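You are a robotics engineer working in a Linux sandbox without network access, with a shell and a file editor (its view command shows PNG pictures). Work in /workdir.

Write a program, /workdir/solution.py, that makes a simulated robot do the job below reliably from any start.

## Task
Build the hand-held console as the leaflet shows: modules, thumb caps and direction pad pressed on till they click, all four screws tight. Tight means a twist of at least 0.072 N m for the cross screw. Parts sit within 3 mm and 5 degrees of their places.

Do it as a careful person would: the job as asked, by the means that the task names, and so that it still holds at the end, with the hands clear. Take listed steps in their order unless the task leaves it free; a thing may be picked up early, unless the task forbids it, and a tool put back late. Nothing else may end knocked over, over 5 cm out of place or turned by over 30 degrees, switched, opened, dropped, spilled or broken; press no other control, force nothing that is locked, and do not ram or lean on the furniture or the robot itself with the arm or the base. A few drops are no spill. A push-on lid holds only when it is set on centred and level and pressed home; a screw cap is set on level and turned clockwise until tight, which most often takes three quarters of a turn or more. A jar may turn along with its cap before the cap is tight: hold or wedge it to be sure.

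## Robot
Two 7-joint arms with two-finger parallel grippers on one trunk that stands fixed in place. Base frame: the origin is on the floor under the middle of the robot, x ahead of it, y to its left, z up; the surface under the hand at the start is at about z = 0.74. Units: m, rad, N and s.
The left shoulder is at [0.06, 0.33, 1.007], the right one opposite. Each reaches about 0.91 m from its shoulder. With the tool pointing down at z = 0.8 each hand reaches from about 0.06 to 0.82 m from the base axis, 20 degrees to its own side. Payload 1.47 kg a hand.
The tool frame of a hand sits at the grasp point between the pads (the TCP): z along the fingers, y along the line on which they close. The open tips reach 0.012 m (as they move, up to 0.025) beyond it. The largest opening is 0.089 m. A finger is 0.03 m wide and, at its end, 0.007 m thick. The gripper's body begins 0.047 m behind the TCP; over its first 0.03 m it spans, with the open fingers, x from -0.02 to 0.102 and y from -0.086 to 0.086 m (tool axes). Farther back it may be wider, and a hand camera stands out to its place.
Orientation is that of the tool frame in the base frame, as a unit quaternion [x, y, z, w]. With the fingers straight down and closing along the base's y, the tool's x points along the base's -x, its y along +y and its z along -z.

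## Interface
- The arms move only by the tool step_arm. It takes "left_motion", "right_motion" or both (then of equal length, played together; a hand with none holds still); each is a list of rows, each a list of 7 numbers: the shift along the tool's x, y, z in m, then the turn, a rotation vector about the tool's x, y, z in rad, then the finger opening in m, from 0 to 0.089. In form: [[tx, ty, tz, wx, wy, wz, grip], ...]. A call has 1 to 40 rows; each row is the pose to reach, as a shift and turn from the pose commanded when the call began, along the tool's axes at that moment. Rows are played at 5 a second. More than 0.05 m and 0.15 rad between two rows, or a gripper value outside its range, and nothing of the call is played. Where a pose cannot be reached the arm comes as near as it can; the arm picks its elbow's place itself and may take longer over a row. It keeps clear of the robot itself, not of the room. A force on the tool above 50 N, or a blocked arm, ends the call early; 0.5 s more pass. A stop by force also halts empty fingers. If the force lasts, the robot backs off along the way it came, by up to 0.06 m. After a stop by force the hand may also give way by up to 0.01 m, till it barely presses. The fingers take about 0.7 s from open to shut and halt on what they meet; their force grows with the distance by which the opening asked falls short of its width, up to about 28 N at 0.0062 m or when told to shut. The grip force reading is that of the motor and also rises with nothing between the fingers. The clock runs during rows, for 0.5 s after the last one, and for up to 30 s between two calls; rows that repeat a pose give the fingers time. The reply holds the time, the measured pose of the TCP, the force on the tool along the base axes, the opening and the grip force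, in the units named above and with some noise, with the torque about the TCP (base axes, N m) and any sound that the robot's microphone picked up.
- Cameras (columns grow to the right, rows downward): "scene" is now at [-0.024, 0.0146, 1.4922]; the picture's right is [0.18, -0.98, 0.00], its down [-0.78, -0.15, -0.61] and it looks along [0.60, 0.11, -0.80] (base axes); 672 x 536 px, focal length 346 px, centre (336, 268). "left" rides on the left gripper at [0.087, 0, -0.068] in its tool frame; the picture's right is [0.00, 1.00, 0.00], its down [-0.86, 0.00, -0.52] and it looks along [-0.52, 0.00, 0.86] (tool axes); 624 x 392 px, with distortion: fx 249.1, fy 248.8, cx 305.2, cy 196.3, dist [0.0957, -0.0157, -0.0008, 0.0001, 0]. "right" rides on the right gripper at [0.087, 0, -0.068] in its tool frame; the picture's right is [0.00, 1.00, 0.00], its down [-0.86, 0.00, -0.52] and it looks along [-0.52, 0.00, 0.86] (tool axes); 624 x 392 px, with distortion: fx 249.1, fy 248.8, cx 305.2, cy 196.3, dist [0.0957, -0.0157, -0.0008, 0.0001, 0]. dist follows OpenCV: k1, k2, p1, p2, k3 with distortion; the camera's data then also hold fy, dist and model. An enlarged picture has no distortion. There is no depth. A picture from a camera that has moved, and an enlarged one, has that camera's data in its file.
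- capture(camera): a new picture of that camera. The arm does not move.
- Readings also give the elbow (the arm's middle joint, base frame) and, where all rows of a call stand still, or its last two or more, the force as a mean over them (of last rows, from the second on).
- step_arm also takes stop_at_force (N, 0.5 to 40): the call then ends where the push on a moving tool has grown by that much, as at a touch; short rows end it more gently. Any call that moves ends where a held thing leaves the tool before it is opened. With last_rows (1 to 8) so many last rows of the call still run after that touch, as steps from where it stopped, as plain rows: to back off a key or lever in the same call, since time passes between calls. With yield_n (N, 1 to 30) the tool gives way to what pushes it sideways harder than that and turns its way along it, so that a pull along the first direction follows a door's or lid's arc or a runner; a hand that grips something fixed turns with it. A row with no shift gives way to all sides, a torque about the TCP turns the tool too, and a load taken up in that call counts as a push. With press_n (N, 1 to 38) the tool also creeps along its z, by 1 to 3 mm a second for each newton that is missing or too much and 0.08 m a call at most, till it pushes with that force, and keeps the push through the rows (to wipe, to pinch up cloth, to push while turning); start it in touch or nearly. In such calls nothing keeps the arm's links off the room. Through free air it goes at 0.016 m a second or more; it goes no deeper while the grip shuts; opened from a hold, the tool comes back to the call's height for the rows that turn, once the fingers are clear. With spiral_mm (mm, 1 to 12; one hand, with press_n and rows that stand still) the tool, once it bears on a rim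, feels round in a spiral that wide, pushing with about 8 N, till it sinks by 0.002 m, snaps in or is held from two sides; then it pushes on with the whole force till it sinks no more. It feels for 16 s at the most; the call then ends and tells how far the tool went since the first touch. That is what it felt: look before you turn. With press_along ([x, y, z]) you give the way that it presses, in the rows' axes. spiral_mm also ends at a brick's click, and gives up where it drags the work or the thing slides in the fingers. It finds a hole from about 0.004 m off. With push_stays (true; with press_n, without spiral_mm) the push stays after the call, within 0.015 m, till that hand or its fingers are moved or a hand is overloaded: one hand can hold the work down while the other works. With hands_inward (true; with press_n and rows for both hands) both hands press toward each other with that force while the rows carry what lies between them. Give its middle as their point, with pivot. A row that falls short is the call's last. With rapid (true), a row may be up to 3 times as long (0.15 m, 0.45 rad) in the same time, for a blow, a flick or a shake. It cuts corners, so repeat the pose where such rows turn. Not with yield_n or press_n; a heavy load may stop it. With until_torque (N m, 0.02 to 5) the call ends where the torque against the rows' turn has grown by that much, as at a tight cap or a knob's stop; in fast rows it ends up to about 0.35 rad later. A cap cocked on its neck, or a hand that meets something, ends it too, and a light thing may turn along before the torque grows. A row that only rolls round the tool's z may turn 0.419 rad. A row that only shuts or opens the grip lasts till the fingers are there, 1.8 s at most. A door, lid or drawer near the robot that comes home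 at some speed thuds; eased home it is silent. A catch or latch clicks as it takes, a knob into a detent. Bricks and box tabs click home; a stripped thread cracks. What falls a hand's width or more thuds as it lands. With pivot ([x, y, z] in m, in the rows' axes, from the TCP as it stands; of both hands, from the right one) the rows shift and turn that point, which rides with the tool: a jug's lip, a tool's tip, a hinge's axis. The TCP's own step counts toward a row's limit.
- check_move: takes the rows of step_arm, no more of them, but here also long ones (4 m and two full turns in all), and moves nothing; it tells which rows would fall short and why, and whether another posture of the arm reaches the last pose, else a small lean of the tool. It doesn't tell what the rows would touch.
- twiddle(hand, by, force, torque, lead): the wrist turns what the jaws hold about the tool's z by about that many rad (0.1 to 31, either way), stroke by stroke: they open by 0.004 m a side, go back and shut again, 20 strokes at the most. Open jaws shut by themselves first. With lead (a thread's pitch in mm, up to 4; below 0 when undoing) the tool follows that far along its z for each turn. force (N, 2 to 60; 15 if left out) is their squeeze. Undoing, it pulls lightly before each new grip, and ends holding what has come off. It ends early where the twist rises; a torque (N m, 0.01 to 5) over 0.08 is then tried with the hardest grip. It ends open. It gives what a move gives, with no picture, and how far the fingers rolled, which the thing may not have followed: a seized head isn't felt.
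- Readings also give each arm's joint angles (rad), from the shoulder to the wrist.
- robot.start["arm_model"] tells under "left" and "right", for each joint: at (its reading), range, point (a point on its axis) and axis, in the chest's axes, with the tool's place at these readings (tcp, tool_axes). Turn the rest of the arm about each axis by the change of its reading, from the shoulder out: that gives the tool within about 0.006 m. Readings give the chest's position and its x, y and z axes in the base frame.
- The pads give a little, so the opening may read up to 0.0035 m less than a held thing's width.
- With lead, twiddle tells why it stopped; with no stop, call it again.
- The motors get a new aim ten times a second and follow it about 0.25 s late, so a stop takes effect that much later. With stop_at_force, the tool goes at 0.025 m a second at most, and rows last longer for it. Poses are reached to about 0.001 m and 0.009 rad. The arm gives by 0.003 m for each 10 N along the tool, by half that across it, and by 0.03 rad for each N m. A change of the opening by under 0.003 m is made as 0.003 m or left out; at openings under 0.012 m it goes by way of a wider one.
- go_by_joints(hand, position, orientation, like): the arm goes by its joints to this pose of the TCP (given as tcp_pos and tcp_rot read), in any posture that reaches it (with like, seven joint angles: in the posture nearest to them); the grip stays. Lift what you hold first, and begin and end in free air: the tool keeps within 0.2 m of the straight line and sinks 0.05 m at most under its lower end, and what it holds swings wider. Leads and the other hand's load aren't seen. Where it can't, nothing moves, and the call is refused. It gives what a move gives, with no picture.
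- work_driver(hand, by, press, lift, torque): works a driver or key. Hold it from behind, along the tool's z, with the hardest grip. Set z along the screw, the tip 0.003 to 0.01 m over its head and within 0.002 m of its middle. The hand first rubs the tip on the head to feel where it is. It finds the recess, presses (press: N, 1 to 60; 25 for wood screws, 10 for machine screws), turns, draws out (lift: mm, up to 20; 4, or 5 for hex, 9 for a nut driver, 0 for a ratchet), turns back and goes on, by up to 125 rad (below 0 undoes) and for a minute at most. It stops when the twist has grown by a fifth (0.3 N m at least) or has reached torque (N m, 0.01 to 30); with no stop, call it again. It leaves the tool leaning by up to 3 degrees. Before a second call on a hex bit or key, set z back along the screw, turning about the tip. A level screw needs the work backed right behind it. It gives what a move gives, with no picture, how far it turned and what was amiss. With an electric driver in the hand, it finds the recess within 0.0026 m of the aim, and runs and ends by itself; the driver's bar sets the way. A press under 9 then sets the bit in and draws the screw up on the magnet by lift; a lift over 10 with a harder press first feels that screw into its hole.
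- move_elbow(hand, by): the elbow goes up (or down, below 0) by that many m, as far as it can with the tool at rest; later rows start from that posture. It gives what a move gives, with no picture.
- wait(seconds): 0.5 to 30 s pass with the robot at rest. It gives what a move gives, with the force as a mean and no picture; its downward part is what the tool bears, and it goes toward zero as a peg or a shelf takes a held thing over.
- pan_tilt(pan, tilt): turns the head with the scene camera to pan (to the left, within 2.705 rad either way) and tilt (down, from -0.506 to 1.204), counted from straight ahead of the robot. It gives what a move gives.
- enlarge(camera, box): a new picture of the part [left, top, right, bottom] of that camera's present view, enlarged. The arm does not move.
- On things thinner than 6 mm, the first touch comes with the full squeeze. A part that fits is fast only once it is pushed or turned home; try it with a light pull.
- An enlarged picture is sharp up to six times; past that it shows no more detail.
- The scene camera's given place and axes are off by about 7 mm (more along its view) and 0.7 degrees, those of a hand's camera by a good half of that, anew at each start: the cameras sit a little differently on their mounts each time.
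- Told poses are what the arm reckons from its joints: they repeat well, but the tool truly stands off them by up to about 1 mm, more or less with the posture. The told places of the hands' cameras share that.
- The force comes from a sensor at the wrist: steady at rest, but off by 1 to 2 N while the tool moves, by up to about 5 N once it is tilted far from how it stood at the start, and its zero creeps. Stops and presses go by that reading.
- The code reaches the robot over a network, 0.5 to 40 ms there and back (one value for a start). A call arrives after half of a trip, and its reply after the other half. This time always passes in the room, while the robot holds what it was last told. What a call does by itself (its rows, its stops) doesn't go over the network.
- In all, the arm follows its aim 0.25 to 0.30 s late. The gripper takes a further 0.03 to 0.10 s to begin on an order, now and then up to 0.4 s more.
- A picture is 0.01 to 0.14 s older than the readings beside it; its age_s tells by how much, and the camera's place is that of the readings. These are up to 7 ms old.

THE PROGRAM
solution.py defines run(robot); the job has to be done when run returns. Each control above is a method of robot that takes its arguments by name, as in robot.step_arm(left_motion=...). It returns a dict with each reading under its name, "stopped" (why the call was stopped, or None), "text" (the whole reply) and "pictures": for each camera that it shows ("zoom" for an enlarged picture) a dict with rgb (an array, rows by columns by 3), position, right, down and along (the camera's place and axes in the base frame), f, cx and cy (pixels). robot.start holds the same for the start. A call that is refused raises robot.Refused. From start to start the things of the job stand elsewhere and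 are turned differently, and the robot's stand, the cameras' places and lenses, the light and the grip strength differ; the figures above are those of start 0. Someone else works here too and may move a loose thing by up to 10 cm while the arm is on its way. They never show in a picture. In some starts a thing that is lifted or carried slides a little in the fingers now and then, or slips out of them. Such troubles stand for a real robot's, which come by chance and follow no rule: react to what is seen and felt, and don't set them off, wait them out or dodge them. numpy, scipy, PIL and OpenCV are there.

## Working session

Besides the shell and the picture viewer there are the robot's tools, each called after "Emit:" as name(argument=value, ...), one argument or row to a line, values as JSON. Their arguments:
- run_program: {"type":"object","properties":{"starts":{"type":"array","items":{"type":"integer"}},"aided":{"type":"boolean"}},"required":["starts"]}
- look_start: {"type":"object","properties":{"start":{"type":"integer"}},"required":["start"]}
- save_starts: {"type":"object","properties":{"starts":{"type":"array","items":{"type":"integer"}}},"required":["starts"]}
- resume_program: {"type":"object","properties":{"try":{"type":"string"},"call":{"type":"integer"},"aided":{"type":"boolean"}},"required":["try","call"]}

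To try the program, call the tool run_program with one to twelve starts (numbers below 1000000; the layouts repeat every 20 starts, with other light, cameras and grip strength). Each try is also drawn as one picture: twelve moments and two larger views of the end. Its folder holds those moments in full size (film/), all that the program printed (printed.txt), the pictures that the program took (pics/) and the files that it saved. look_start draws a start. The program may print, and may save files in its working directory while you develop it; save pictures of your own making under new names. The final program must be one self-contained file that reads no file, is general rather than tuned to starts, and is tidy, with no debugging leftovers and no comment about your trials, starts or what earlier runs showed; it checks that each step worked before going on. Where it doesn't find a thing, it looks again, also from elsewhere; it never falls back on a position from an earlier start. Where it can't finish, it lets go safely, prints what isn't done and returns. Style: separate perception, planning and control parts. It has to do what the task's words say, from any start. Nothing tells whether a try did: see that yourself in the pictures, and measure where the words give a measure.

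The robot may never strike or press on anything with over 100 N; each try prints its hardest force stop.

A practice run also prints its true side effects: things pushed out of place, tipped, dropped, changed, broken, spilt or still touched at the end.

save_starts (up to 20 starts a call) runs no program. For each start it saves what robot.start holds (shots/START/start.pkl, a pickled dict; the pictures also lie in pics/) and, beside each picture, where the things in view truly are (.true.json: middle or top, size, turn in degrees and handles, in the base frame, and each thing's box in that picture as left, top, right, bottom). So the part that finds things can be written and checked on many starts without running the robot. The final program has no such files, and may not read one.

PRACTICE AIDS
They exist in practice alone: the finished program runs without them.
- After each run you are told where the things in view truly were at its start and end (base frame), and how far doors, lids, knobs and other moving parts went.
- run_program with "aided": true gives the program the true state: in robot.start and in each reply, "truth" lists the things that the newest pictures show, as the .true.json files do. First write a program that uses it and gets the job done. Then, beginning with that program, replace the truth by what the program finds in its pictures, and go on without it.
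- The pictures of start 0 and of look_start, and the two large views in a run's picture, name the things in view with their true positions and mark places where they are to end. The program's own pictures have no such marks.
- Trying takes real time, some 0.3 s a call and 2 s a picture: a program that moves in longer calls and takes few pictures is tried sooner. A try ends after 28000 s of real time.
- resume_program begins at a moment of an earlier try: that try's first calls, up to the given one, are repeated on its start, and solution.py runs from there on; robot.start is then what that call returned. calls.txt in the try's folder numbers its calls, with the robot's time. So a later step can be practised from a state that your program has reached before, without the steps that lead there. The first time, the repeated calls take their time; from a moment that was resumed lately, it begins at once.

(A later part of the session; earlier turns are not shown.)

```bash
cd /workdir && wc -l src/*.py && sed -n 1,330p src/g_job.py
```

```text
   100 src/a_geometry.py
   313 src/b_models.py
   325 src/c_vision.py
   420 src/d_survey.py
   610 src/e_planning.py
   351 src/f_control.py
   843 src/g_job.py
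  2962 total

# ======================================================================== the job: looking

class Lookout:
    """Moves the cameras to where they are needed, and keeps what they have shown."""

    def __init__(self, robot, hands, room, console, planner):
        self.robot, self.hands, self.room, self.console, self.planner = robot, hands, room, console, planner
        self.head = Camera(robot, "scene", robot.start["pictures"]["scene"])
        self.survey, self.once_free = None, 0.0
        self.taken, self.refuted, self.landmarks, self.last_seen = [], [], [], {}

    def use(self, hand):
        for other in self.hands:
            if other is not hand:
                other.park()
        return hand

    def glance(self, pan=0.1):
        """The bench as the head camera shows it now."""
        self.robot.pan_tilt(pan=pan, tilt=0.88)
        mount = head_mount(self.landmarks)
        camera = View(self.robot.capture(camera="scene")["pictures"]["scene"], mount).camera
        area = np.array([(x, y, BENCH) for x in (0.2, 0.94) for y in (-0.5, 0.7)])
        return Survey([View(picture, mount) for picture in self.head.pictures(camera, area, 0.7 * MM, 8)], BENCH)

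    def note_taken(self, shape, pose):
        self.taken.append((shape, pose))
        self.once_free = np.maximum(self.once_free, self.survey.room(without=self.taken))

    def look_over_bench(self, pan=0.1):
        for hand in self.hands:
            hand.park()
        self.survey, self.taken = self.glance(pan), []
        self.room.survey, foot = self.survey, self.survey.leaflet()
        if foot is not None:
            self.room.foot, self.room.half_width = shift(-0.004 if len(self.landmarks) > 3 else -0.009) @ foot, 0.225

    def open_bench(self):
        """The cells of the survey that show the bench within reach, and neither the leaflet nor the robot's shoulders."""
        survey = self.survey
        points = survey.plan.points
        allowed = (points[..., 0] < 0.9) & (points[..., 1] < 0.6) & (points[..., 1] > -0.47)
        allowed &= ~survey.covered_by(LEAFLET, shift(0.02) @ self.room.foot, 0.012)
        for hand in self.hands:
            sight = np.cross(hand.arm.shoulder - survey.plan.eye, unit(points - survey.plan.eye))
            allowed &= np.linalg.norm(sight, axis=2) > SHOULDER_RADIUS
        return allowed & survey.plan.valid & (points[..., 0] > survey.front_edge())

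    def candidates(self, shape):
        survey, allowed = self.survey, self.open_bench()
        if self.console.pose is not None and shape is not BACK:
            allowed &= ~survey.covered_by(BACK, self.console.pose, 0)
        for place in [place for kind, place in self.taken if kind is shape]:
            allowed &= ~survey.covered_by(shape, place, 8 * MM)
        rated = [(rating * 0.4 ** sum(kind is shape and apart(pose, place) < 0.015 for kind, place in self.refuted), pose)
                 for rating, pose in survey.candidates(shape, allowed)]
        return [pose for _, pose in sorted(rated, key=lambda entry: -entry[0])]

    def as_surveyed(self, shape, pose):
        """Where the head camera shows a part that a hand's camera has found at this pose."""
        return track(shape, flat(*pose[:2, 3], BENCH, yaw_of(pose)), self.survey.views, 0.03).pose

    def hover_over(self, point, distance):
        """Brings a hand's camera over the point. Returns the hand, or None where none gets there."""
        way = self.planner.viewpoint(point, distance, self.hands)
        if np.isinf(way.cost):
            return None
        hand = self.use(way.hand)
        hand.rise()
        if hand.load is None:
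            hand.opening = WIDE_OPEN
        hand.travel(way.goal)
        if hand.load is None and hand.width < WIDE_OPEN - 0.005:
            hand.set_fingers(WIDE_OPEN)
        return hand

    def inspect(self, shape, guess, doubt):
        """Looks closely for the part, lying as it was laid out, near a guessed pose. Returns None where it is not there."""
        guess = flat(*guess[:2, 3], BENCH, yaw_of(guess))
        hand = self.hover_over(guess[:3, 3], max(0.19, 1.9 * (shape.radius + doubt)))
        if hand is None:
            return None
        step = float(np.clip(shape.radius / 60, 0.35 * MM, 1.5 * MM))
        wide = hand.photograph(square_round(guess, shape.radius + doubt), step / 2, 2)
        rests = shape.rests if hand.calibrated else np.linspace(-0.008, 0.008, 4)
        rated = recognise(shape, wide, guess[:2, 3] - doubt, guess[:2, 3] + doubt, hand.bench + rests, step)
        poses = [result.pose for rating, result in rated if rating > 0.3 and not self.console.beneath(result.pose)]
        if not poses:
            return None
        rating, result = best_turn(shape, poses[0], hand.photograph(bounds(shape, poses[0], 0.004), most=3), wide, step)
        return Found(shape, result.pose, Clutter(wide, shape, result.pose, hand.bench)) if convincing(shape, rating) else None

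    def look_round(self, shape, point, doubt):
        """Looks from three sides for a part that may lie any way up near the point. Returns rated fits and pictures."""
        area = square_round(shift(*point), shape.radius + doubt + 0.004)
        hand = self.hover_over(point, max(0.19, 1.9 * (shape.radius + doubt)))
        if hand is None:
            return [], []
        tool, looks = hand.pose, [hand.photograph(area, most=2)]
        for side in (-1, 1):
            asides = [shift(x, side * y) for x, y in ((-0.03, 0.055), (0.03, 0.055), (0, 0.03), (side * 0.04, 0), (0, 0))]
            hand.travel(self.planner.first_within_reach(hand, [tool @ aside for aside in asides]))
            looks.append(hand.photograph(area, most=2))
        layers = [(hand.bench, 0.045)]
        if shape is SCREW and doubt > 0.02:
            layers = [(hand.bench, 2 * MM)] + [(hand.bench + PLATE - 5 * MM, 6 * MM)] * self.console.beneath(shift(*point), doubt)
        return recognise_tumbled(shape, looks, point[:2] - doubt, point[:2] + doubt, layers, self.console.admits,
                                 self.console.blockers()), looks[0]

    def inspect_tumbled(self, shape, point, wide):
        """Looks closely at a point where the `wide` pictures seem to show the part."""
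        body = SCREW if shape is LYING_SCREW else shape
        rated, views = self.look_round(body, point, 0.4 * body.radius)
        if not (rated and convincing(shape, rated[0][0])):
            return self.inspect_rolled(shape, shift(*point), 0.008)
        pose = rated[0][1].pose
        if isinstance(shape, Lying):
            pose = spun(pose @ body.own, -UP) @ inverse(shape.own)
        if tilt_of(pose) < (0.2 if shape is LYING_SCREW else TILTED):
            pose = levelled(pose)
        return Found(shape, pose, None if self.console.beneath(pose) else Clutter(wide + views, shape, pose, BENCH))

    def inspect_rolled(self, shape, place, doubt):
        """A screw or screwdriver that falls on the bench mostly comes to lie as before, and is best recognised so."""
        return self.inspect(shape, place, doubt) if isinstance(shape, Lying) and not self.console.beneath(place, -doubt) else None

    def inspect_fallen(self, shape, place, doubt):
        """Looks closely for a part that has fallen about there. Returns None where it is not there."""
        found = self.inspect_rolled(shape, place, doubt)
        if found is not None:
            return found
        body = SCREW if shape is LYING_SCREW else shape
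        point = np.r_[place[:2, 3], BENCH + (0.025 if self.console.beneath(place, 0.02) else 0.008)]
        rated, wide = self.look_round(body, point, doubt)
        points = []
        for point in [apply(result.pose, body.middle) for rating, result in rated if rating > 0.33]:
            if len(points) < 2 and all(np.linalg.norm(point - other) > body.radius for other in points):
                points.append(point)
        return next(filter(None, (self.inspect_tumbled(shape, point, wide) for point in points)), None)

    def sight_shell(self, shell, guess):
        """Looks closely for the console by the shell on its top. Tells whether it is about there."""
        hand = self.hover_over(guess[:3, 3], 0.26)
        if hand is None:
            return False
        views = hand.photograph(bounds(shell, guess, 0.025), 0.3 * MM, 3)
        result = track(shell, guess, views, 0.025, self.console.blockers(but=shell))
        if result.quality > 0.55:
            self.console.correct(shell, result.pose)
        return result.quality > 0.55

    def find_console(self):
        """Looks for the console at its last place, and else from afar round that. A fallen part may hide it."""
        shell = self.console.top_shell()
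        before = levelled(self.console.pose_of(shell))
        if not self.sight_shell(shell, before):
            self.look_over_bench()
            guesses = search(shell, self.survey.views, before[:2, 3] - 0.13, before[:2, 3] + 0.13, before[2, 3], 2.5 * MM,
                             yaw_of(before) + np.arange(-1.5, 1.5, 0.02), 2)
            any(self.sight_shell(shell, guess) for _, guess in guesses)

    def places_behind_console(self):
        """Places along the strip of bench that the console hides from the head camera."""
        if not self.console.fitted:
            return []
        rim = [(x, y, 0) for x in (-0.13, -0.065, 0, 0.065, 0.13) for y in (-0.08, 0.08)]
        rim += [(x, y, 0) for x in (-0.145, 0.145) for y in (-0.03, 0.03)]
        sight = unit((self.console.pose[:3, 3] - self.survey.plan.eye) * [1, 1, 0])
        return [shift(*point) for point in apply(self.console.pose, rim)
                if self.console.beneath(shift(*point - 0.05 * sight), 0.012)]

    def find_behind_console(self, shape):
        return next(filter(None, (self.inspect(shape, place, 0.04) for place in self.places_behind_console())), None)

    def find_fallen(self, shape):
        """Looks for a part that may lie any way up: at what is new on the bench, in the console and behind it."""
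        room, unseen = self.once_free * self.open_bench(), self.places_behind_console()
        if self.console.fitted:
            for shell in (BACK, self.console.top_shell()):
                room *= ~self.survey.covered_by(shell, self.console.pose_of(shell), 3 * MM)
            unseen = [self.console.pose @ shift(x) for x in (0, -0.078, 0.078)] + unseen
        if shape in self.last_seen:
            unseen.sort(key=lambda place: apart(place, self.last_seen[shape]))
        places = [(place, 0.018) for place in self.survey.newcomers(shape, room)[:5]] + [(place, 0.05) for place in unseen]
        return next(filter(None, (self.inspect_fallen(shape, *place) for place in places)), None)

    def find_on_bench(self, shape):
        """Looks over the bench, with the head turned several ways, until a close look confirms the part."""
        for pan in (-0.15, 0.35, 0.1):
            for guess in self.candidates(shape)[:3]:
                found = self.inspect(shape, guess, 0.045 if shape is BACK else 0.028)
                if found is not None:
                    view = self.survey.views[0]
                    if shape.radius > 0.012:
                        self.landmarks.append((view.told, apply(inverse(view.camera), guess[:3, 3]), found.pose[:3, 3]))
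                    return found
                self.refuted.append((shape, guess))
            self.look_over_bench(pan)
        return None

    def find(self, shape):
        """Finds a loose part, wherever it is and however it lies."""
        def at_last_place(look, doubt):
            return lambda _: None if place is None else look(shape, place, doubt)

        def afresh(_):
            if place is not None or (shape is LYING_SCREW and any(kind is not shape for kind, _ in self.taken)):
                self.look_over_bench()
        place = self.last_seen.get(shape)
        if place is None or self.console.leaves_be(shape, place):
            searches = [at_last_place(self.inspect, 0.03), afresh, self.find_on_bench, self.find_behind_console,
                        at_last_place(self.inspect_fallen, 0.045), self.find_fallen]
        else:
            searches = [at_last_place(self.inspect_fallen, 0.045), afresh, self.find_fallen, self.find_on_bench]
        found = next(filter(None, (look_for(shape) for look_for in searches)), None)
        if found is None:
            raise Setback(f"no {shape.name} is to be seen")
        self.last_seen.pop(shape, None)
        return found

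    def calibrate(self, hand, pose):
        """Finds how the hand's camera sits, by looking at the back shell from many sides. Returns the shell's pose."""
        self.use(hand).set_fingers(WIDE_OPEN)
        poses = self.planner.calibration_poses(hand, pose)
        if len(poses) < 3:
            raise Setback("the back shell cannot be seen from enough sides")
        sightings = []
        for tool in poses:
            try:
                hand.travel(tool)
            except Setback:
                continue
            views = hand.photograph(bounds(BACK, pose, 0.008), 0.2 * MM, 3)
            doubt = 0.014 if len(sightings) < 3 else 0.005
            result = track(BACK, pose, views, doubt, rises=np.arange(0.001 - doubt, doubt, 0.004))
            result = fit(BACK, result.pose, views, [0.005] * 3 + [0.02] * 3, np.array([1.5, 1, 0.6, 0.4]) * MM)
            if result.quality > 0.7:
                sightings.append((views[0].told, hand.mount, result))
                hand.mount, pose, misses = camera_mount(sightings)
        if len(sightings) < min(5, len(poses)) or np.median(misses) > 1.2 * MM:
            hand.mount = np.eye(4)
            raise Setback("the looks at the back shell do not agree")
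        hand.bench, hand.calibrated = pose[2, 3], True
        return pose

    def sight_loose(self, hand, shape, pose):
        """Measures a part that lies within a few millimetres of the pose. Returns its pose and the pictures."""
        views = hand.photograph(bounds(shape, pose, 0.008), most=2)
        blockers = self.console.blockers()
        if tilt_of(pose) > TILTED:
            result = settle_fit(shape, pose, views, min(0.003, shape.radius / 7), 0.06, blockers)
        else:
            result = track(shape, levelled(pose), views, 0.006, blockers)
        if result.quality < 0.5:
            raise Setback(f"the {shape.name} is no longer where it was")
        return result.pose, views

    def sight_again(self, hand, shape, pose, earlier):
        """Sharpens a part's pose by a second look from another place."""
        views = hand.photograph(bounds(shape, pose, 0.003), most=2)
        blockers = self.console.blockers()
        pose = settle_fit(shape, pose, earlier + views, 1 * MM, 0.02, blockers).pose
        if settle_fit(shape, pose, views, 0.6 * MM, blockers=blockers).quality < 0.4:
            raise Setback(f"the {shape.name} is no longer where it was")
        return pose

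    def sight_load(self, hand, sure=True):
        """Measures how the part sits between the fingers. Unless it has to be `sure`, a poor look is let pass."""
        load = hand.load
        views = hand.photograph(bounds(load.shape, hand.pose @ load.hold, 0.005), most=3)
        result = held_fit(load.shape, load.hold, hand.pose, views)
        if result.quality >= 0.45:
            load.hold = inverse(hand.pose) @ result.pose
        elif sure:
            raise Setback(f"the {load.shape.name} does not sit in the fingers as it should")

    def sight_offered(self, hand, giver, driver, from_behind):
        """Measures where the screwdriver is that the other hand holds out at about this pose."""
        views = hand.photograph(bounds(LYING_DRIVER, driver @ inverse(LYING_DRIVER.own), 0.005), most=3)
        for view in views:
            view.covers.append((gripper_solids(giver.width), giver.pose))
        if from_behind:
            result = blade_fit(driver, views, 6 * MM, swinging=False)
        else:
            result = fit(DRIVER, driver, views, [0.003] * 3 + [0.005, 0.005, 1e-4], np.geomspace(5 * MM, 0.6 * MM, 6))
        if result.quality < 0.45:
            raise Setback("the screwdriver is not where the other hand holds it out")
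        return result.pose

    def photograph_seat(self, hand, step):
        seat = self.console.pose @ step.seat
        reach = max(0.05, step.shape.radius + 0.015)
        points = bounds(step.guide, self.console.pose_of(step.guide), 0.003)
        views = hand.photograph(seat[:3, 3] + np.clip(points - seat[:3, 3], -reach, reach), most=3)
        if hand.load is not None:
            for view in views:
                view.covers.append((hand.load.shape.solids, hand.pose @ hand.load.hold))
        return views

    def sight_console(self, guide, views, doubt):
        """Corrects the console's pose by one of its parts."""
        before, blockers = self.console.pose_of(guide), self.console.blockers(but=guide)
        if doubt > 1.5 * MM:
            result = track(guide, levelled(before), views, doubt, blockers)
        else:
            result = settle_fit(guide, before, views, doubt, 0.004, blockers)
        if result.quality < 0.45:
            raise Setback("the console is no longer where it was")
        self.console.correct(guide, result.pose)

    def sight_seated(self, hand, step):
        """Looks from two places whether the part is in its seat. Returns its pose, or else None."""
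        console, body = self.console, step.shape.body
        tool, views = hand.pose, []
        hand.opening = WIDE_OPEN
        for backs in ((0,), (0.07, 0.04, 0.02, -0.03)):
            hand.travel(self.planner.first_within_reach(hand, [shift(z=0.015) @ tool @ shift(-back) for back in backs]))
            views += hand.photograph(bounds(body, console.pose @ step.seat, 0.03), most=2)
        if body is not FRONT:
            blockers = console.blockers(but=step.guide) + [(body.solids, console.pose @ step.seat)]
            guide = track(step.guide, levelled(console.pose_of(step.guide)), views, 0.008, blockers)
            if guide.quality < 0.45:
                return None
            console.correct(step.guide, guide.pose)
        result = seated_fit(body, console.pose @ step.seat, views, console.blockers(), step.slack)
        miss = untwist(inverse(console.pose @ step.seat) @ result.pose)
        print("seated", body.name, miss * 1e3, round(result.quality, 2))
        level = miss[2] < step.slack + 1 * MM and np.linalg.norm(miss[3:5]) < (0.2 if body is SCREW else 0.04 if step.snug else 0.07)
        return result.pose if result.quality > 0.5 and level and np.linalg.norm(miss[:2]) < 2.8 * MM else None
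```

```bash
cd /workdir && sed -n 330,843p src/g_job.py
```

```text
        return result.pose if result.quality > 0.5 and level and np.linalg.norm(miss[:2]) < 2.8 * MM else None

    def recheck_seat(self, step):
        """Looks whether a part that was last seen near its seat has ended in it. Returns the hand that looked, and the pose."""
        seat, place = self.console.pose @ step.seat, self.last_seen.get(step.shape)
        if place is None or apart(place, seat) > 0.04:
            return None, None
        hand = self.hover_over(seat[:3, 3], max(0.17, 1.7 * step.shape.radius))
        return hand, None if hand is None else self.sight_seated(hand, step)

    def sight_blade(self, hand, doubt=6 * MM):
        """Measures how the screwdriver that is held from behind sits in the hand."""
        own = hand.load.hold @ LYING_DRIVER.own
        views = hand.photograph(square_round(hand.pose @ own @ shift(z=DRIVER_TIP), 0.025), 0.1 * MM)
        fits = (blade_fit(hand.pose @ own, views, reach, swinging=True) for reach in (doubt, 16 * MM))
        result = next((result for result in fits if result.quality >= 0.5), None)
        if result is None:
            raise Setback("the screwdriver does not sit in the fingers as it should")
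        hand.load.hold = inverse(hand.pose) @ result.pose @ inverse(LYING_DRIVER.own)


# ======================================================================== the job: handling

class Handler:
    """Takes things up, lays them down and passes the screwdriver from hand to hand."""

    def __init__(self, planner, lookout):
        self.planner, self.lookout = planner, lookout

    def pick(self, shape, way):
        """Takes the part, after a last look from the side of the fingers and from just above it."""
        hand, grip, lookout = way.hand, way.grip, self.lookout
        lookout.last_seen[shape] = way.start
        lookout.use(hand).rise()
        hand.opening = grip.opening
        reach = apply(way.start @ grip.tool, finger_points(grip.opening))[:, 2].min()
        lift = shift(z=max(0.0, apply(way.start, shape.walls)[:, 2].max() - reach) + 0.012)
        hand.travel(self.planner.first_within_reach(
            hand, [lift @ way.start @ grip.tool @ shift(-back, 0, -0.02) for back in (0.05, 0.025, 0)]))
        if abs(hand.width - grip.opening) > 3 * MM:
            hand.set_fingers(grip.opening)
        pose, views = lookout.sight_loose(hand, shape, way.start)
        hand.travel(lift @ pose @ grip.tool)
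        pose = lookout.sight_again(hand, shape, pose, views)
        grasp = pose @ grip.tool
        self.planner.failed_grasps.append(grasp)
        hand.settle(grasp @ shift(z=-lift[2, 3] / abs(grasp[2, 2])), tolerance=0.4 * MM)
        touches = not hand.glide(shift(z=1.5 * MM * grip.bearing) @ grasp, 1.5 * MM, stop_at_force=3.5)
        if hand.pose[2, 3] - grasp[2, 3] > grip.leeway and touches:
            raise Setback(f"the fingers met something beside the {shape.name}")
        if shape is LYING_SCREW and not isinstance(grip, OddGrip) and (touches or hand.feel_down(4 * MM)):
            pose, touches = shift(z=hand.lowest_point() - pose[2, 3]) @ pose, True
        if grip.bearing:
            hand.feel_down(3.5 * MM, 1.5, 0.4 * MM)
            pose = shift(z=hand.lowest_point() - grip.tips - pose[2, 3]) @ pose
        elif touches:
            hand.lift(1 * MM)
        else:
            hand.settle(grasp, tolerance=0.7 * MM)
        hand.close_on(grip.width)
        if not -grip.shortfall < hand.width - grip.width < 2.5 * MM:
            raise Setback(f"the fingers did not close on the {shape.name}")
        hold, width = inverse(hand.pose) @ pose, hand.width
        hold[1, 3] = inverse(grip.tool)[1, 3]
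        if not hand.lift(0.006, 2 * MM, stop_at_force=8):
            raise Setback(f"the {shape.name} does not come away")
        self.planner.failed_grasps.pop()
        hand.load = Load(shape, hold, width, grip, pose)
        lookout.note_taken(shape, pose)
        hand.check_load()
        hand.rise()

    def put_down(self, hand, pose):
        """Sets the held part on the bench."""
        load = hand.load
        pose = flat(*pose[:2, 3], hand.bench, yaw_of(pose)) @ load.grip.rest
        self.lookout.use(hand).travel(hand.raised(pose @ inverse(load.hold)))
        self.lookout.sight_load(hand, sure=False)
        hand.travel(shift(z=0.02) @ pose @ inverse(load.hold))
        hand.feel_down(0.028, pace=1 * MM)
        self.lookout.last_seen[load.shape] = hand.pose @ load.hold
        hand.let_go(load.grip.opening)
        hand.withdraw()

    def relay(self, shape, way):
        self.pick(shape, way)
        self.put_down(way.hand, way.goal)

    def lay_aside(self, hand):
        """Lays the held part where the bench was bare before and still is, as far as the arm lets that be seen."""
        survey = self.lookout.glance()
        survey.bare &= self.lookout.survey.bare
        self.put_down(hand, self.planner.aside(hand, survey))

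    def pass_over(self, giver, taker, driver, tool, width):
        """Passes the screwdriver, which the giver holds at the pose `driver`, to a hand that takes it at `tool`."""
        taker.opening = width + 0.028
        taker.travel(driver @ tool @ shift(z=-0.1))
        taker.set_fingers(taker.opening)
        try:
            for back in (0.1, 0.06):
                taker.glide(driver @ tool @ shift(z=-back), 0.01)
                driver = self.lookout.sight_offered(taker, giver, driver, from_behind=tool is FROM_BEHIND)
            if not taker.glide(driver @ tool, 0.005, stop_at_force=4):
                raise Setback("the hand met something as it reached for the screwdriver")
            taker.set_fingers(0)
            if abs(taker.width - width) > 4 * MM:
                raise Setback("the fingers did not close on the screwdriver")
        except Setback:
            taker.let_go(width + 0.028)
            taker.back_off(0.09, 0.01)
            raise
        hold = inverse(taker.pose) @ driver @ inverse(LYING_DRIVER.own)
        load = Load(LYING_DRIVER, hold, taker.width, giver.load.grip, giver.load.source)
        giver.let_go(giver.width + 0.025)
        giver.back_off(0.08, 0.01)
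        taker.load = load
        giver.park()


class Fitter:
    """Brings parts to their seats in the console."""

    NUDGES = [(0, 0), (0, 0), (0.9, 0), (-0.9, 0), (0, 0.7), (0, -0.7)]
    MOST_RELAYS = 4

    def __init__(self, console, planner, lookout, handler):
        self.console, self.planner, self.lookout, self.handler = console, planner, lookout, handler
        self.snaps_before = {}

    def snaps(self):
        return sum(hand.snaps for hand in self.planner.hands)

    def clicked(self, step):
        return bool(step.forces) and self.snaps() > self.snaps_before[step]

    def fetch(self, step):
        """Takes up the step's part so that it can be fitted, by way of a place on the bench if need be."""
        for last in [False] * self.MOST_RELAYS + [True]:
            found = self.lookout.find(step.shape)
            way = self.planner.to_seat(step, found)
            if way.cost > 4 and not last:
                self.lookout.look_over_bench()
                relay = self.planner.to_relay(step, found, self.lookout.survey)
                if relay.cost + 1 < way.cost:
                    self.handler.relay(step.shape, relay)
                    continue
            if np.isinf(way.cost):
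                self.lookout.refuted.append((step.shape, found.pose))
                raise Setback(f"no hand can bring the {step.shape.name} to its place")
            self.handler.pick(step.shape, way)
            return way

    def offer(self, hand, step, seat):
        """Brings the held part close over its seat, measuring both on the way. Returns the tool's pose at the seat."""
        def target():
            return self.console.pose @ seat @ inverse(hand.load.hold)
        lookout = self.lookout
        asides = {FRONT: [(0, 0.1), (0, -0.1), (0, 0.06), (0, -0.06)],
                  LYING_SCREW: [(-0.025, 0, -0.09), (-0.015, 0, -0.06), (0, 0, -0.03)]
                  }.get(step.shape, [(-0.06, 0), (-0.04, 0), (-0.02, 0)])
        hand.travel(self.planner.first_within_reach(
            hand, [shift(z=step.entry + 0.03) @ target() @ shift(*aside) for aside in asides + [(0, 0)]]))
        lookout.sight_load(hand)
        views = lookout.photograph_seat(hand, step)
        lookout.sight_console(step.guide, views, 0.006)
        width, planned = hand.load.grip.width, self.console.pose @ seat @ hand.load.grip.tool
        if self.planner.cramp(target(), width) > max(1.8, self.planner.cramp(planned, width) + 1):
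            raise Setback(f"the {step.shape.name} has slid in the fingers")
        hand.travel(shift(z=step.entry + (0.008 if step.shape is LYING_SCREW else 0.005)) @ target())
        lookout.sight_load(hand)
        lookout.sight_console(step.guide, views + lookout.photograph_seat(hand, step), 0.8 * MM)
        if step.shape is LYING_SCREW:
            self.gauge_screw(hand, step)
        return target()

    def gauge_screw(self, hand, step):
        """Touches the front shell with the held screw. That tells how far from the camera it is, which pictures do not."""
        inward = -unit(self.console.pose[:3, :2] @ step.seat[:2, 3])
        hand.glide(shift(*7 * MM * inward) @ hand.aim)
        hand.rest()
        if not hand.feel_down(0.013, 1.5, 0.5 * MM):
            raise Setback("the screw does not meet the front shell")
        hand.rest()
        tip = apply(hand.load.hold @ LYING_SCREW.own, (0, 0, SCREW_TIP))
        sight = tip - CAMERA[:3, 3]
        error = apply(inverse(self.console.pose) @ hand.pose, tip)[2] - PLATE
        print("gauge", error * 1e3)
        hand.load.hold = shift(*-sight * error / (hand.pose[2, :3] @ sight)) @ hand.load.hold
        hand.lift(0.004)
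        self.lookout.sight_load(hand)

    def lower(self, hand, step, target):
        """Lowers the held part until it rests, and pushes one that has to click. Tells whether it went in."""
        def short():
            return hand.pose[2, 3] - target[2, 3]
        free, is_screw = hand.rest(), step.shape is LYING_SCREW
        leading = apply(LYING_SCREW.own, [(0, 0, SCREW_TIP)]) if is_screw else corners_of(step.shape)[::2] * 0.7
        hand.settle(shift(z=step.entry + 0.0025) @ target, apply(hand.load.hold, leading))
        for attempt in range(3):
            before = short()
            if step.snug and attempt:
                hand.feel_in()
            else:
                hand.feel_down(before + (-0.003 if step.shape is FRONT else 0.0015), *((1.5, 0.4 * MM) if is_screw else ()))
                if step.snug:
                    hand.press(step.forces[:1])
            hand.rest()
            print("short by", round(1e3 * short(), 2))
            if self.clicked(step):
                return True
            if short() < step.slack or (before - short() < 0.4 * MM and attempt >= step.snug):
                break
        if short() >= (step.entry - 1 * MM if step.snug else step.slack) and not hand.tug(free):
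            return False
        return not step.forces or hand.press(step.forces) or not step.snug

    def press_home(self, hand, step, pose):
        """Presses on the part's top with the shut fingers. Tells whether that ends at the height it should."""
        yaw = yaw_of(pose) + wrap(yaw_of(hand.pose) - yaw_of(pose), np.pi) if step.snug else yaw_of(hand.pose)
        tool = flat(*apply(pose, step.crown), yaw) @ DOWN @ shift(z=-finger_reach(0))
        hand.set_fingers(0)
        hand.travel(shift(z=0.012) @ tool)
        hand.feel_down(0.02, pace=1 * MM)
        hand.press((10, 18) if self.clicked(step) else (10, 18, 26, 34))
        miss = hand.lowest_point() - apply(self.console.pose @ step.seat, step.crown)[2]
        print("crown", miss * 1e3)
        hand.withdraw()
        return abs(miss) < 2 * MM

    def bring(self, step):
        """Fetches the part and leaves it in its seat. Returns the hand and the part's pose."""
        way = self.fetch(step)
        hand, seat = way.hand, inverse(self.console.pose) @ way.goal
        self.snaps_before[step] = self.snaps()
        across = (seat @ way.grip.tool)[:3, 1]
        nudges = [shift(*(x * np.cross(UP, across) + y * across) * MM) for x, y in self.NUDGES]
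        if not any(self.lower(hand, step, self.offer(hand, step, nudge @ seat)) for nudge in nudges):
            hand.arm.barred.append(hand.pose)
            raise Setback(f"the {step.shape.name} does not go into its place")
        pose = self.lookout.last_seen[step.shape] = hand.pose @ hand.load.hold
        hand.let_go(way.grip.width + RELEASE)
        hand.withdraw()
        return hand, pose

    def install(self, step):
        """Fits the step's part. One that an earlier try has left in its seat stays there, unless it would not click."""
        hand, pose = self.lookout.recheck_seat(step) if step in self.snaps_before else (None, None)
        fast = hand is not None and self.clicked(step)
        if pose is None:
            hand, pose = (hand, self.console.pose @ step.seat) if fast else self.bring(step)
        if step.forces and not self.clicked(step):
            self.press_home(hand, step, pose)
            if not self.clicked(step):
                del self.snaps_before[step]
                raise Setback(f"the {step.shape.name} does not click home")
        sits = self.lookout.sight_seated(hand, step) is not None
        if not sits and not (step.forces and self.press_home(hand, step, self.console.pose @ step.seat)):
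            if fast:
                del self.snaps_before[step]
            raise Setback(f"the {step.shape.name} does not sit in its place")
        self.console.fitted.append((step.shape.body, step.seat))
        self.lookout.last_seen.pop(step.shape)


class Fastener:
    """Works with the screwdriver. One hand takes it by the neck, the other takes it over from behind and drives."""

    def __init__(self, hands, console, planner, lookout, handler):
        self.hands, self.console, self.planner, self.lookout, self.handler = hands, console, planner, lookout, handler
        self.home = self.beside = self.driving = None
        self.begun = set()

    def holder(self):
        return next((hand for hand in self.hands if hand.load is not None and hand.load.shape is LYING_DRIVER), None)

    def pick_up(self, hands, home):
        """Takes the screwdriver from the bench with one of the hands, so that it can be laid at its `home`."""
        planner, grips = self.planner, LOOSE_GRIPS[LYING_DRIVER]
        for last in (False, False, True):
            found = self.lookout.find(LYING_DRIVER)
            self.home = found.pose if self.home is None else self.home
            way = planner.choose(found, [(0, self.home if home else levelled(found.pose))], BY_THE_NECK, planner.bench_cost, hands)
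            if way.cost < 9 or last:
                break
            self.lookout.look_over_bench()
            relay = planner.choose(found, planner.bench_goals(LYING_DRIVER, found.pose, self.lookout.survey), grips,
                                   planner.bench_cost)
            if not relay.cost + 3 < way.cost:
                break
            self.handler.relay(LYING_DRIVER, relay)
        if np.isinf(way.cost):
            raise Setback("no hand reaches the screwdriver")
        self.handler.pick(LYING_DRIVER, way)
        way.hand.set_fingers(0)

    def take_from_behind(self):
        """Returns the hand that drives, with the screwdriver in it."""
        if self.holder() is None:
            self.driving = self.planner.driving_hand()
            self.pick_up([hand for hand in self.hands if hand is not self.driving], home=False)
        giver = self.holder()
        if giver is not self.driving:
            self.lookout.use(giver)
            self.lookout.sight_load(giver)
            self.beside = inverse(spun(giver.load.hold @ LYING_DRIVER.own, UP))
            giver.travel(self.planner.meeting(giver, self.driving, self.beside) @ self.beside)
            self.lookout.sight_load(giver)
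            driver = spun(giver.pose @ giver.load.hold @ LYING_DRIVER.own, giver.pose[:3, 2])
            self.handler.pass_over(giver, self.driving, driver, FROM_BEHIND, HANDLE_WIDTH)
        return self.lookout.use(self.driving)

    def hover(self, hand, step, x, y, height):
        """Brings the tip over a point of the console, measuring both on the way."""
        def target(rise):
            point = apply(self.console.pose, (x, y, height + rise))
            way = self.planner.upright(hand, point, tip_of(hand.load))
            if np.isinf(way.cost):
                raise Setback("the screwdriver does not reach the screw")
            return way.goal
        for rise, doubt, play in ((0.014, 0.008, 6 * MM), (0.002, 0.003, 0)):
            hand.travel(target(rise))
            self.lookout.sight_console(FRONT, self.lookout.photograph_seat(hand, step), doubt)
            self.lookout.sight_blade(hand, play)
        hand.settle(target(0), [tip_of(hand.load)], 0.5 * MM)

    def feel_plate(self, hand, step):
        """Touches the front shell beside the screw. Returns the height of the tip at the touch."""
        self.hover(hand, step, step.seat[0, 3] * 0.87, step.seat[1, 3], PLATE + 0.018)
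        hand.rest()
        if not hand.feel_down(0.03, 2):
            raise Setback("the screwdriver's tip does not meet the front shell")
        touch = apply(hand.pose, tip_of(hand.load))
        error = apply(inverse(self.console.pose), touch)[2] - PLATE
        hand.load.hold = shift(z=error) @ hand.load.hold
        hand.lift(0.017)
        return touch[2] - error

    def tighten(self, step):
        """Drives a screw until it bears the proof torque. The tip in a seated screw is level with the shell's face.

        Where it seems not to be, the screwdriver may have slid in the fingers, so its length is felt anew.
        """
        def height(tool):
            return apply(tool, tip_of(hand.load))[2] - plate
        hand = self.take_from_behind()
        plate = self.feel_plate(hand, step)
        self.hover(hand, step, *step.seat[:2, 3], PLATE + 0.014)
        hand.rest()
        on_head = hand.feel_down(height(hand.pose) + 1.5 * MM, 2)
        print("head at", round(height(hand.pose) * 1e3, 1))
        beside = height(hand.pose) < 2.5 * MM and step not in self.begun
        hand.lift(0.006)
        if not on_head:
            raise Undone(step)
        if beside:
            raise Setback("the screwdriver's tip misses the screw")
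        self.begun.add(step)
        tight, driven = hand.drive(tip_of(hand.load), plate), hand.pose
        print("driven", tight, round(height(driven) * 1e3, 1), tip_of(hand.load) * 1e3)
        hand.roll(tip_of(hand.load), -0.1, back=3 * MM)
        hand.lift(0.025)
        if tight and height(driven) > 2.6 * MM:
            plate = self.feel_plate(hand, step)
            print("driven anew", round(height(driven) * 1e3, 1), tip_of(hand.load) * 1e3)
        if not (tight and height(driven) <= 2.6 * MM):
            raise Setback("the screw is not driven home")

    def held_from_behind(self):
        return self.holder() is not None and self.holder() is self.driving and self.beside is not None

    def take_by_the_neck(self):
        """Passes the screwdriver back from the hand that drives to the other one."""
        giver, taker = self.driving, next(hand for hand in self.hands if hand is not self.driving)
        self.lookout.use(giver).travel(self.planner.meeting(taker, giver, self.beside) @ FROM_BEHIND)
        self.lookout.sight_blade(giver)
        driver = spun(giver.pose @ giver.load.hold @ LYING_DRIVER.own, giver.pose[:3, 0])
        self.handler.pass_over(giver, taker, driver, self.beside, giver.load.grip.width)
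        own = taker.load.hold @ LYING_DRIVER.own
        wanted = inverse(taker.load.grip.tool) @ LYING_DRIVER.own
        taker.load.hold = spun(own, wanted[:3, 0]) @ inverse(LYING_DRIVER.own)

    def put_back(self):
        """Lays the screwdriver where it was found, by way of a place on the bench if the holding hand cannot."""
        if self.held_from_behind():
            self.take_by_the_neck()
        self.beside, hand = None, self.holder()
        if hand is not None and np.isinf(self.planner.tool_cost(hand, self.home @ inverse(hand.load.hold), hand.load.grip)):
            self.handler.lay_aside(hand)
        if self.holder() is None:
            self.pick_up(self.hands, home=True)
        self.handler.put_down(self.holder(), self.home)
        found = self.lookout.find(LYING_DRIVER)
        if apart(found.pose, self.home) > 0.025 or abs(wrap(yaw_of(found.pose) - yaw_of(self.home))) > 0.3:
            raise Setback("the screwdriver does not lie in its place")


# ======================================================================== the job: the order of work

class Workshop:
    """Builds the console step by step, and takes stock and tries again after a setback."""

    TRIES = 9

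    def __init__(self, robot):
        self.robot = robot
        room = Room()
        self.hands = [Hand(robot, side, room) for side in ("left", "right")]
        self.console = Console()
        self.planner = Planner(self.hands, room, self.console)
        self.lookout = Lookout(robot, self.hands, room, self.console, self.planner)
        self.handler = Handler(self.planner, self.lookout)
        self.fitter = Fitter(self.console, self.planner, self.lookout, self.handler)
        self.fastener = Fastener(self.hands, self.console, self.planner, self.lookout, self.handler)

    def set_up(self):
        """Learns how the cameras sit, and lays the back shell where both hands can work on it."""
        lookout, (left, right) = self.lookout, self.hands
        self.console.pose, self.console.fitted = None, []
        if lookout.survey is None:
            lookout.look_over_bench()
        found = lookout.find(BACK)
        if not left.calibrated:
            found.pose = lookout.calibrate(left, found.pose)
        seen_at = lookout.as_surveyed(BACK, found.pose)
        spot = work_spot(lookout.survey, seen_at, [hand.arm.shoulder for hand in self.hands])
        if not np.allclose(spot, levelled(seen_at)):
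            spot = flat(*(spot[:3, 3] + found.pose[:3, 3] - seen_at[:3, 3]),
                        yaw_of(found.pose) + wrap(yaw_of(spot) - yaw_of(seen_at)))
            way = self.planner.choose(found, [(0, spot)], LOOSE_GRIPS[BACK], self.planner.bench_cost, [left])
            if np.isfinite(way.cost):
                self.handler.relay(BACK, way)
                found = lookout.find(BACK)
        self.console.pose = lookout.calibrate(right, found.pose)
        self.console.fitted = [(BACK, np.eye(4))]
        lookout.look_over_bench()

    def fitting(self, steps):
        return [(f"fit the {step.shape.name}", self.fitter.install, [step]) for step in steps]

    def driver_back(self):
        return "put the screwdriver back", self.fastener.put_back, []

    def tasks(self):
        """What is to be done, in the leaflet's order: each a name, an action and its arguments."""
        return ([("lay out the back shell", self.set_up, [])] + self.fitting(INNER_STEPS + SCREW_STEPS)
                + [("tighten a screw", self.fastener.tighten, [step]) for step in SCREW_STEPS]
                + [self.driver_back()] + self.fitting(OUTER_STEPS))

    def clear_hands(self):
        """Opens fingers that hold nothing to be kept, and lifts both hands."""
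        for hand in self.hands:
            if not hand.parked:
                if hand.load is None:
                    hand.set_fingers(max(hand.opening, hand.width + 8 * MM))
                    hand.withdraw()
                hand.rise()

    def take_stock(self):
        """Lays a held part aside, and makes sure where the console stands."""
        self.clear_hands()
        for hand in self.hands:
            if hand.load is not None and hand.load.shape is not LYING_DRIVER:
                self.handler.lay_aside(hand)
        if self.console.pose is not None:
            self.lookout.find_console()

    def persist(self, action, arguments):
        """Tells whether the action succeeded within a few tries."""
        for hand in self.hands:
            hand.arm.barred.clear()
        for attempt in range(self.TRIES):
            try:
                if attempt:
                    self.take_stock()
                action(*arguments)
                return True
            except (Setback, self.robot.Refused) as trouble:
                print(f"setback: {trouble}")
                if isinstance(trouble, Slip):
                    self.lookout.last_seen[trouble.shape] = trouble.pose
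        return False

    def work_through(self, tasks):
        """Does the tasks in turn, fitting anew a part that has left its seat. Returns those that are not done."""
        for _ in range(self.TRIES):
            try:
                while tasks and self.persist(*tasks[0][1:]):
                    tasks = tasks[1:]
                break
            except Undone as undone:
                print(f"setback: {undone}")
                self.console.remove(undone.step)
                self.lookout.last_seen[undone.step.shape] = self.console.pose @ undone.step.seat
                tasks = [self.driver_back()] + self.fitting([undone.step]) + tasks
        return tasks

    def stand_down(self):
        """Lays down whatever is still held and takes the hands clear."""
        if self.fastener.holder() is not None:
            self.persist(self.fastener.put_back, [])
        for hand in self.hands:
            if hand.load is not None and not self.fastener.held_from_behind():
                self.persist(self.handler.lay_aside, [hand])
        self.persist(self.clear_hands, [])
        for hand in self.hands:
            self.persist(hand.park, [])


def run(robot):
    shop = Workshop(robot)
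    left_over = shop.work_through(shop.tasks())
    shop.stand_down()
    print("Not done: " + "; ".join(name for name, _, _ in left_over) if left_over else "The console is built.")
```

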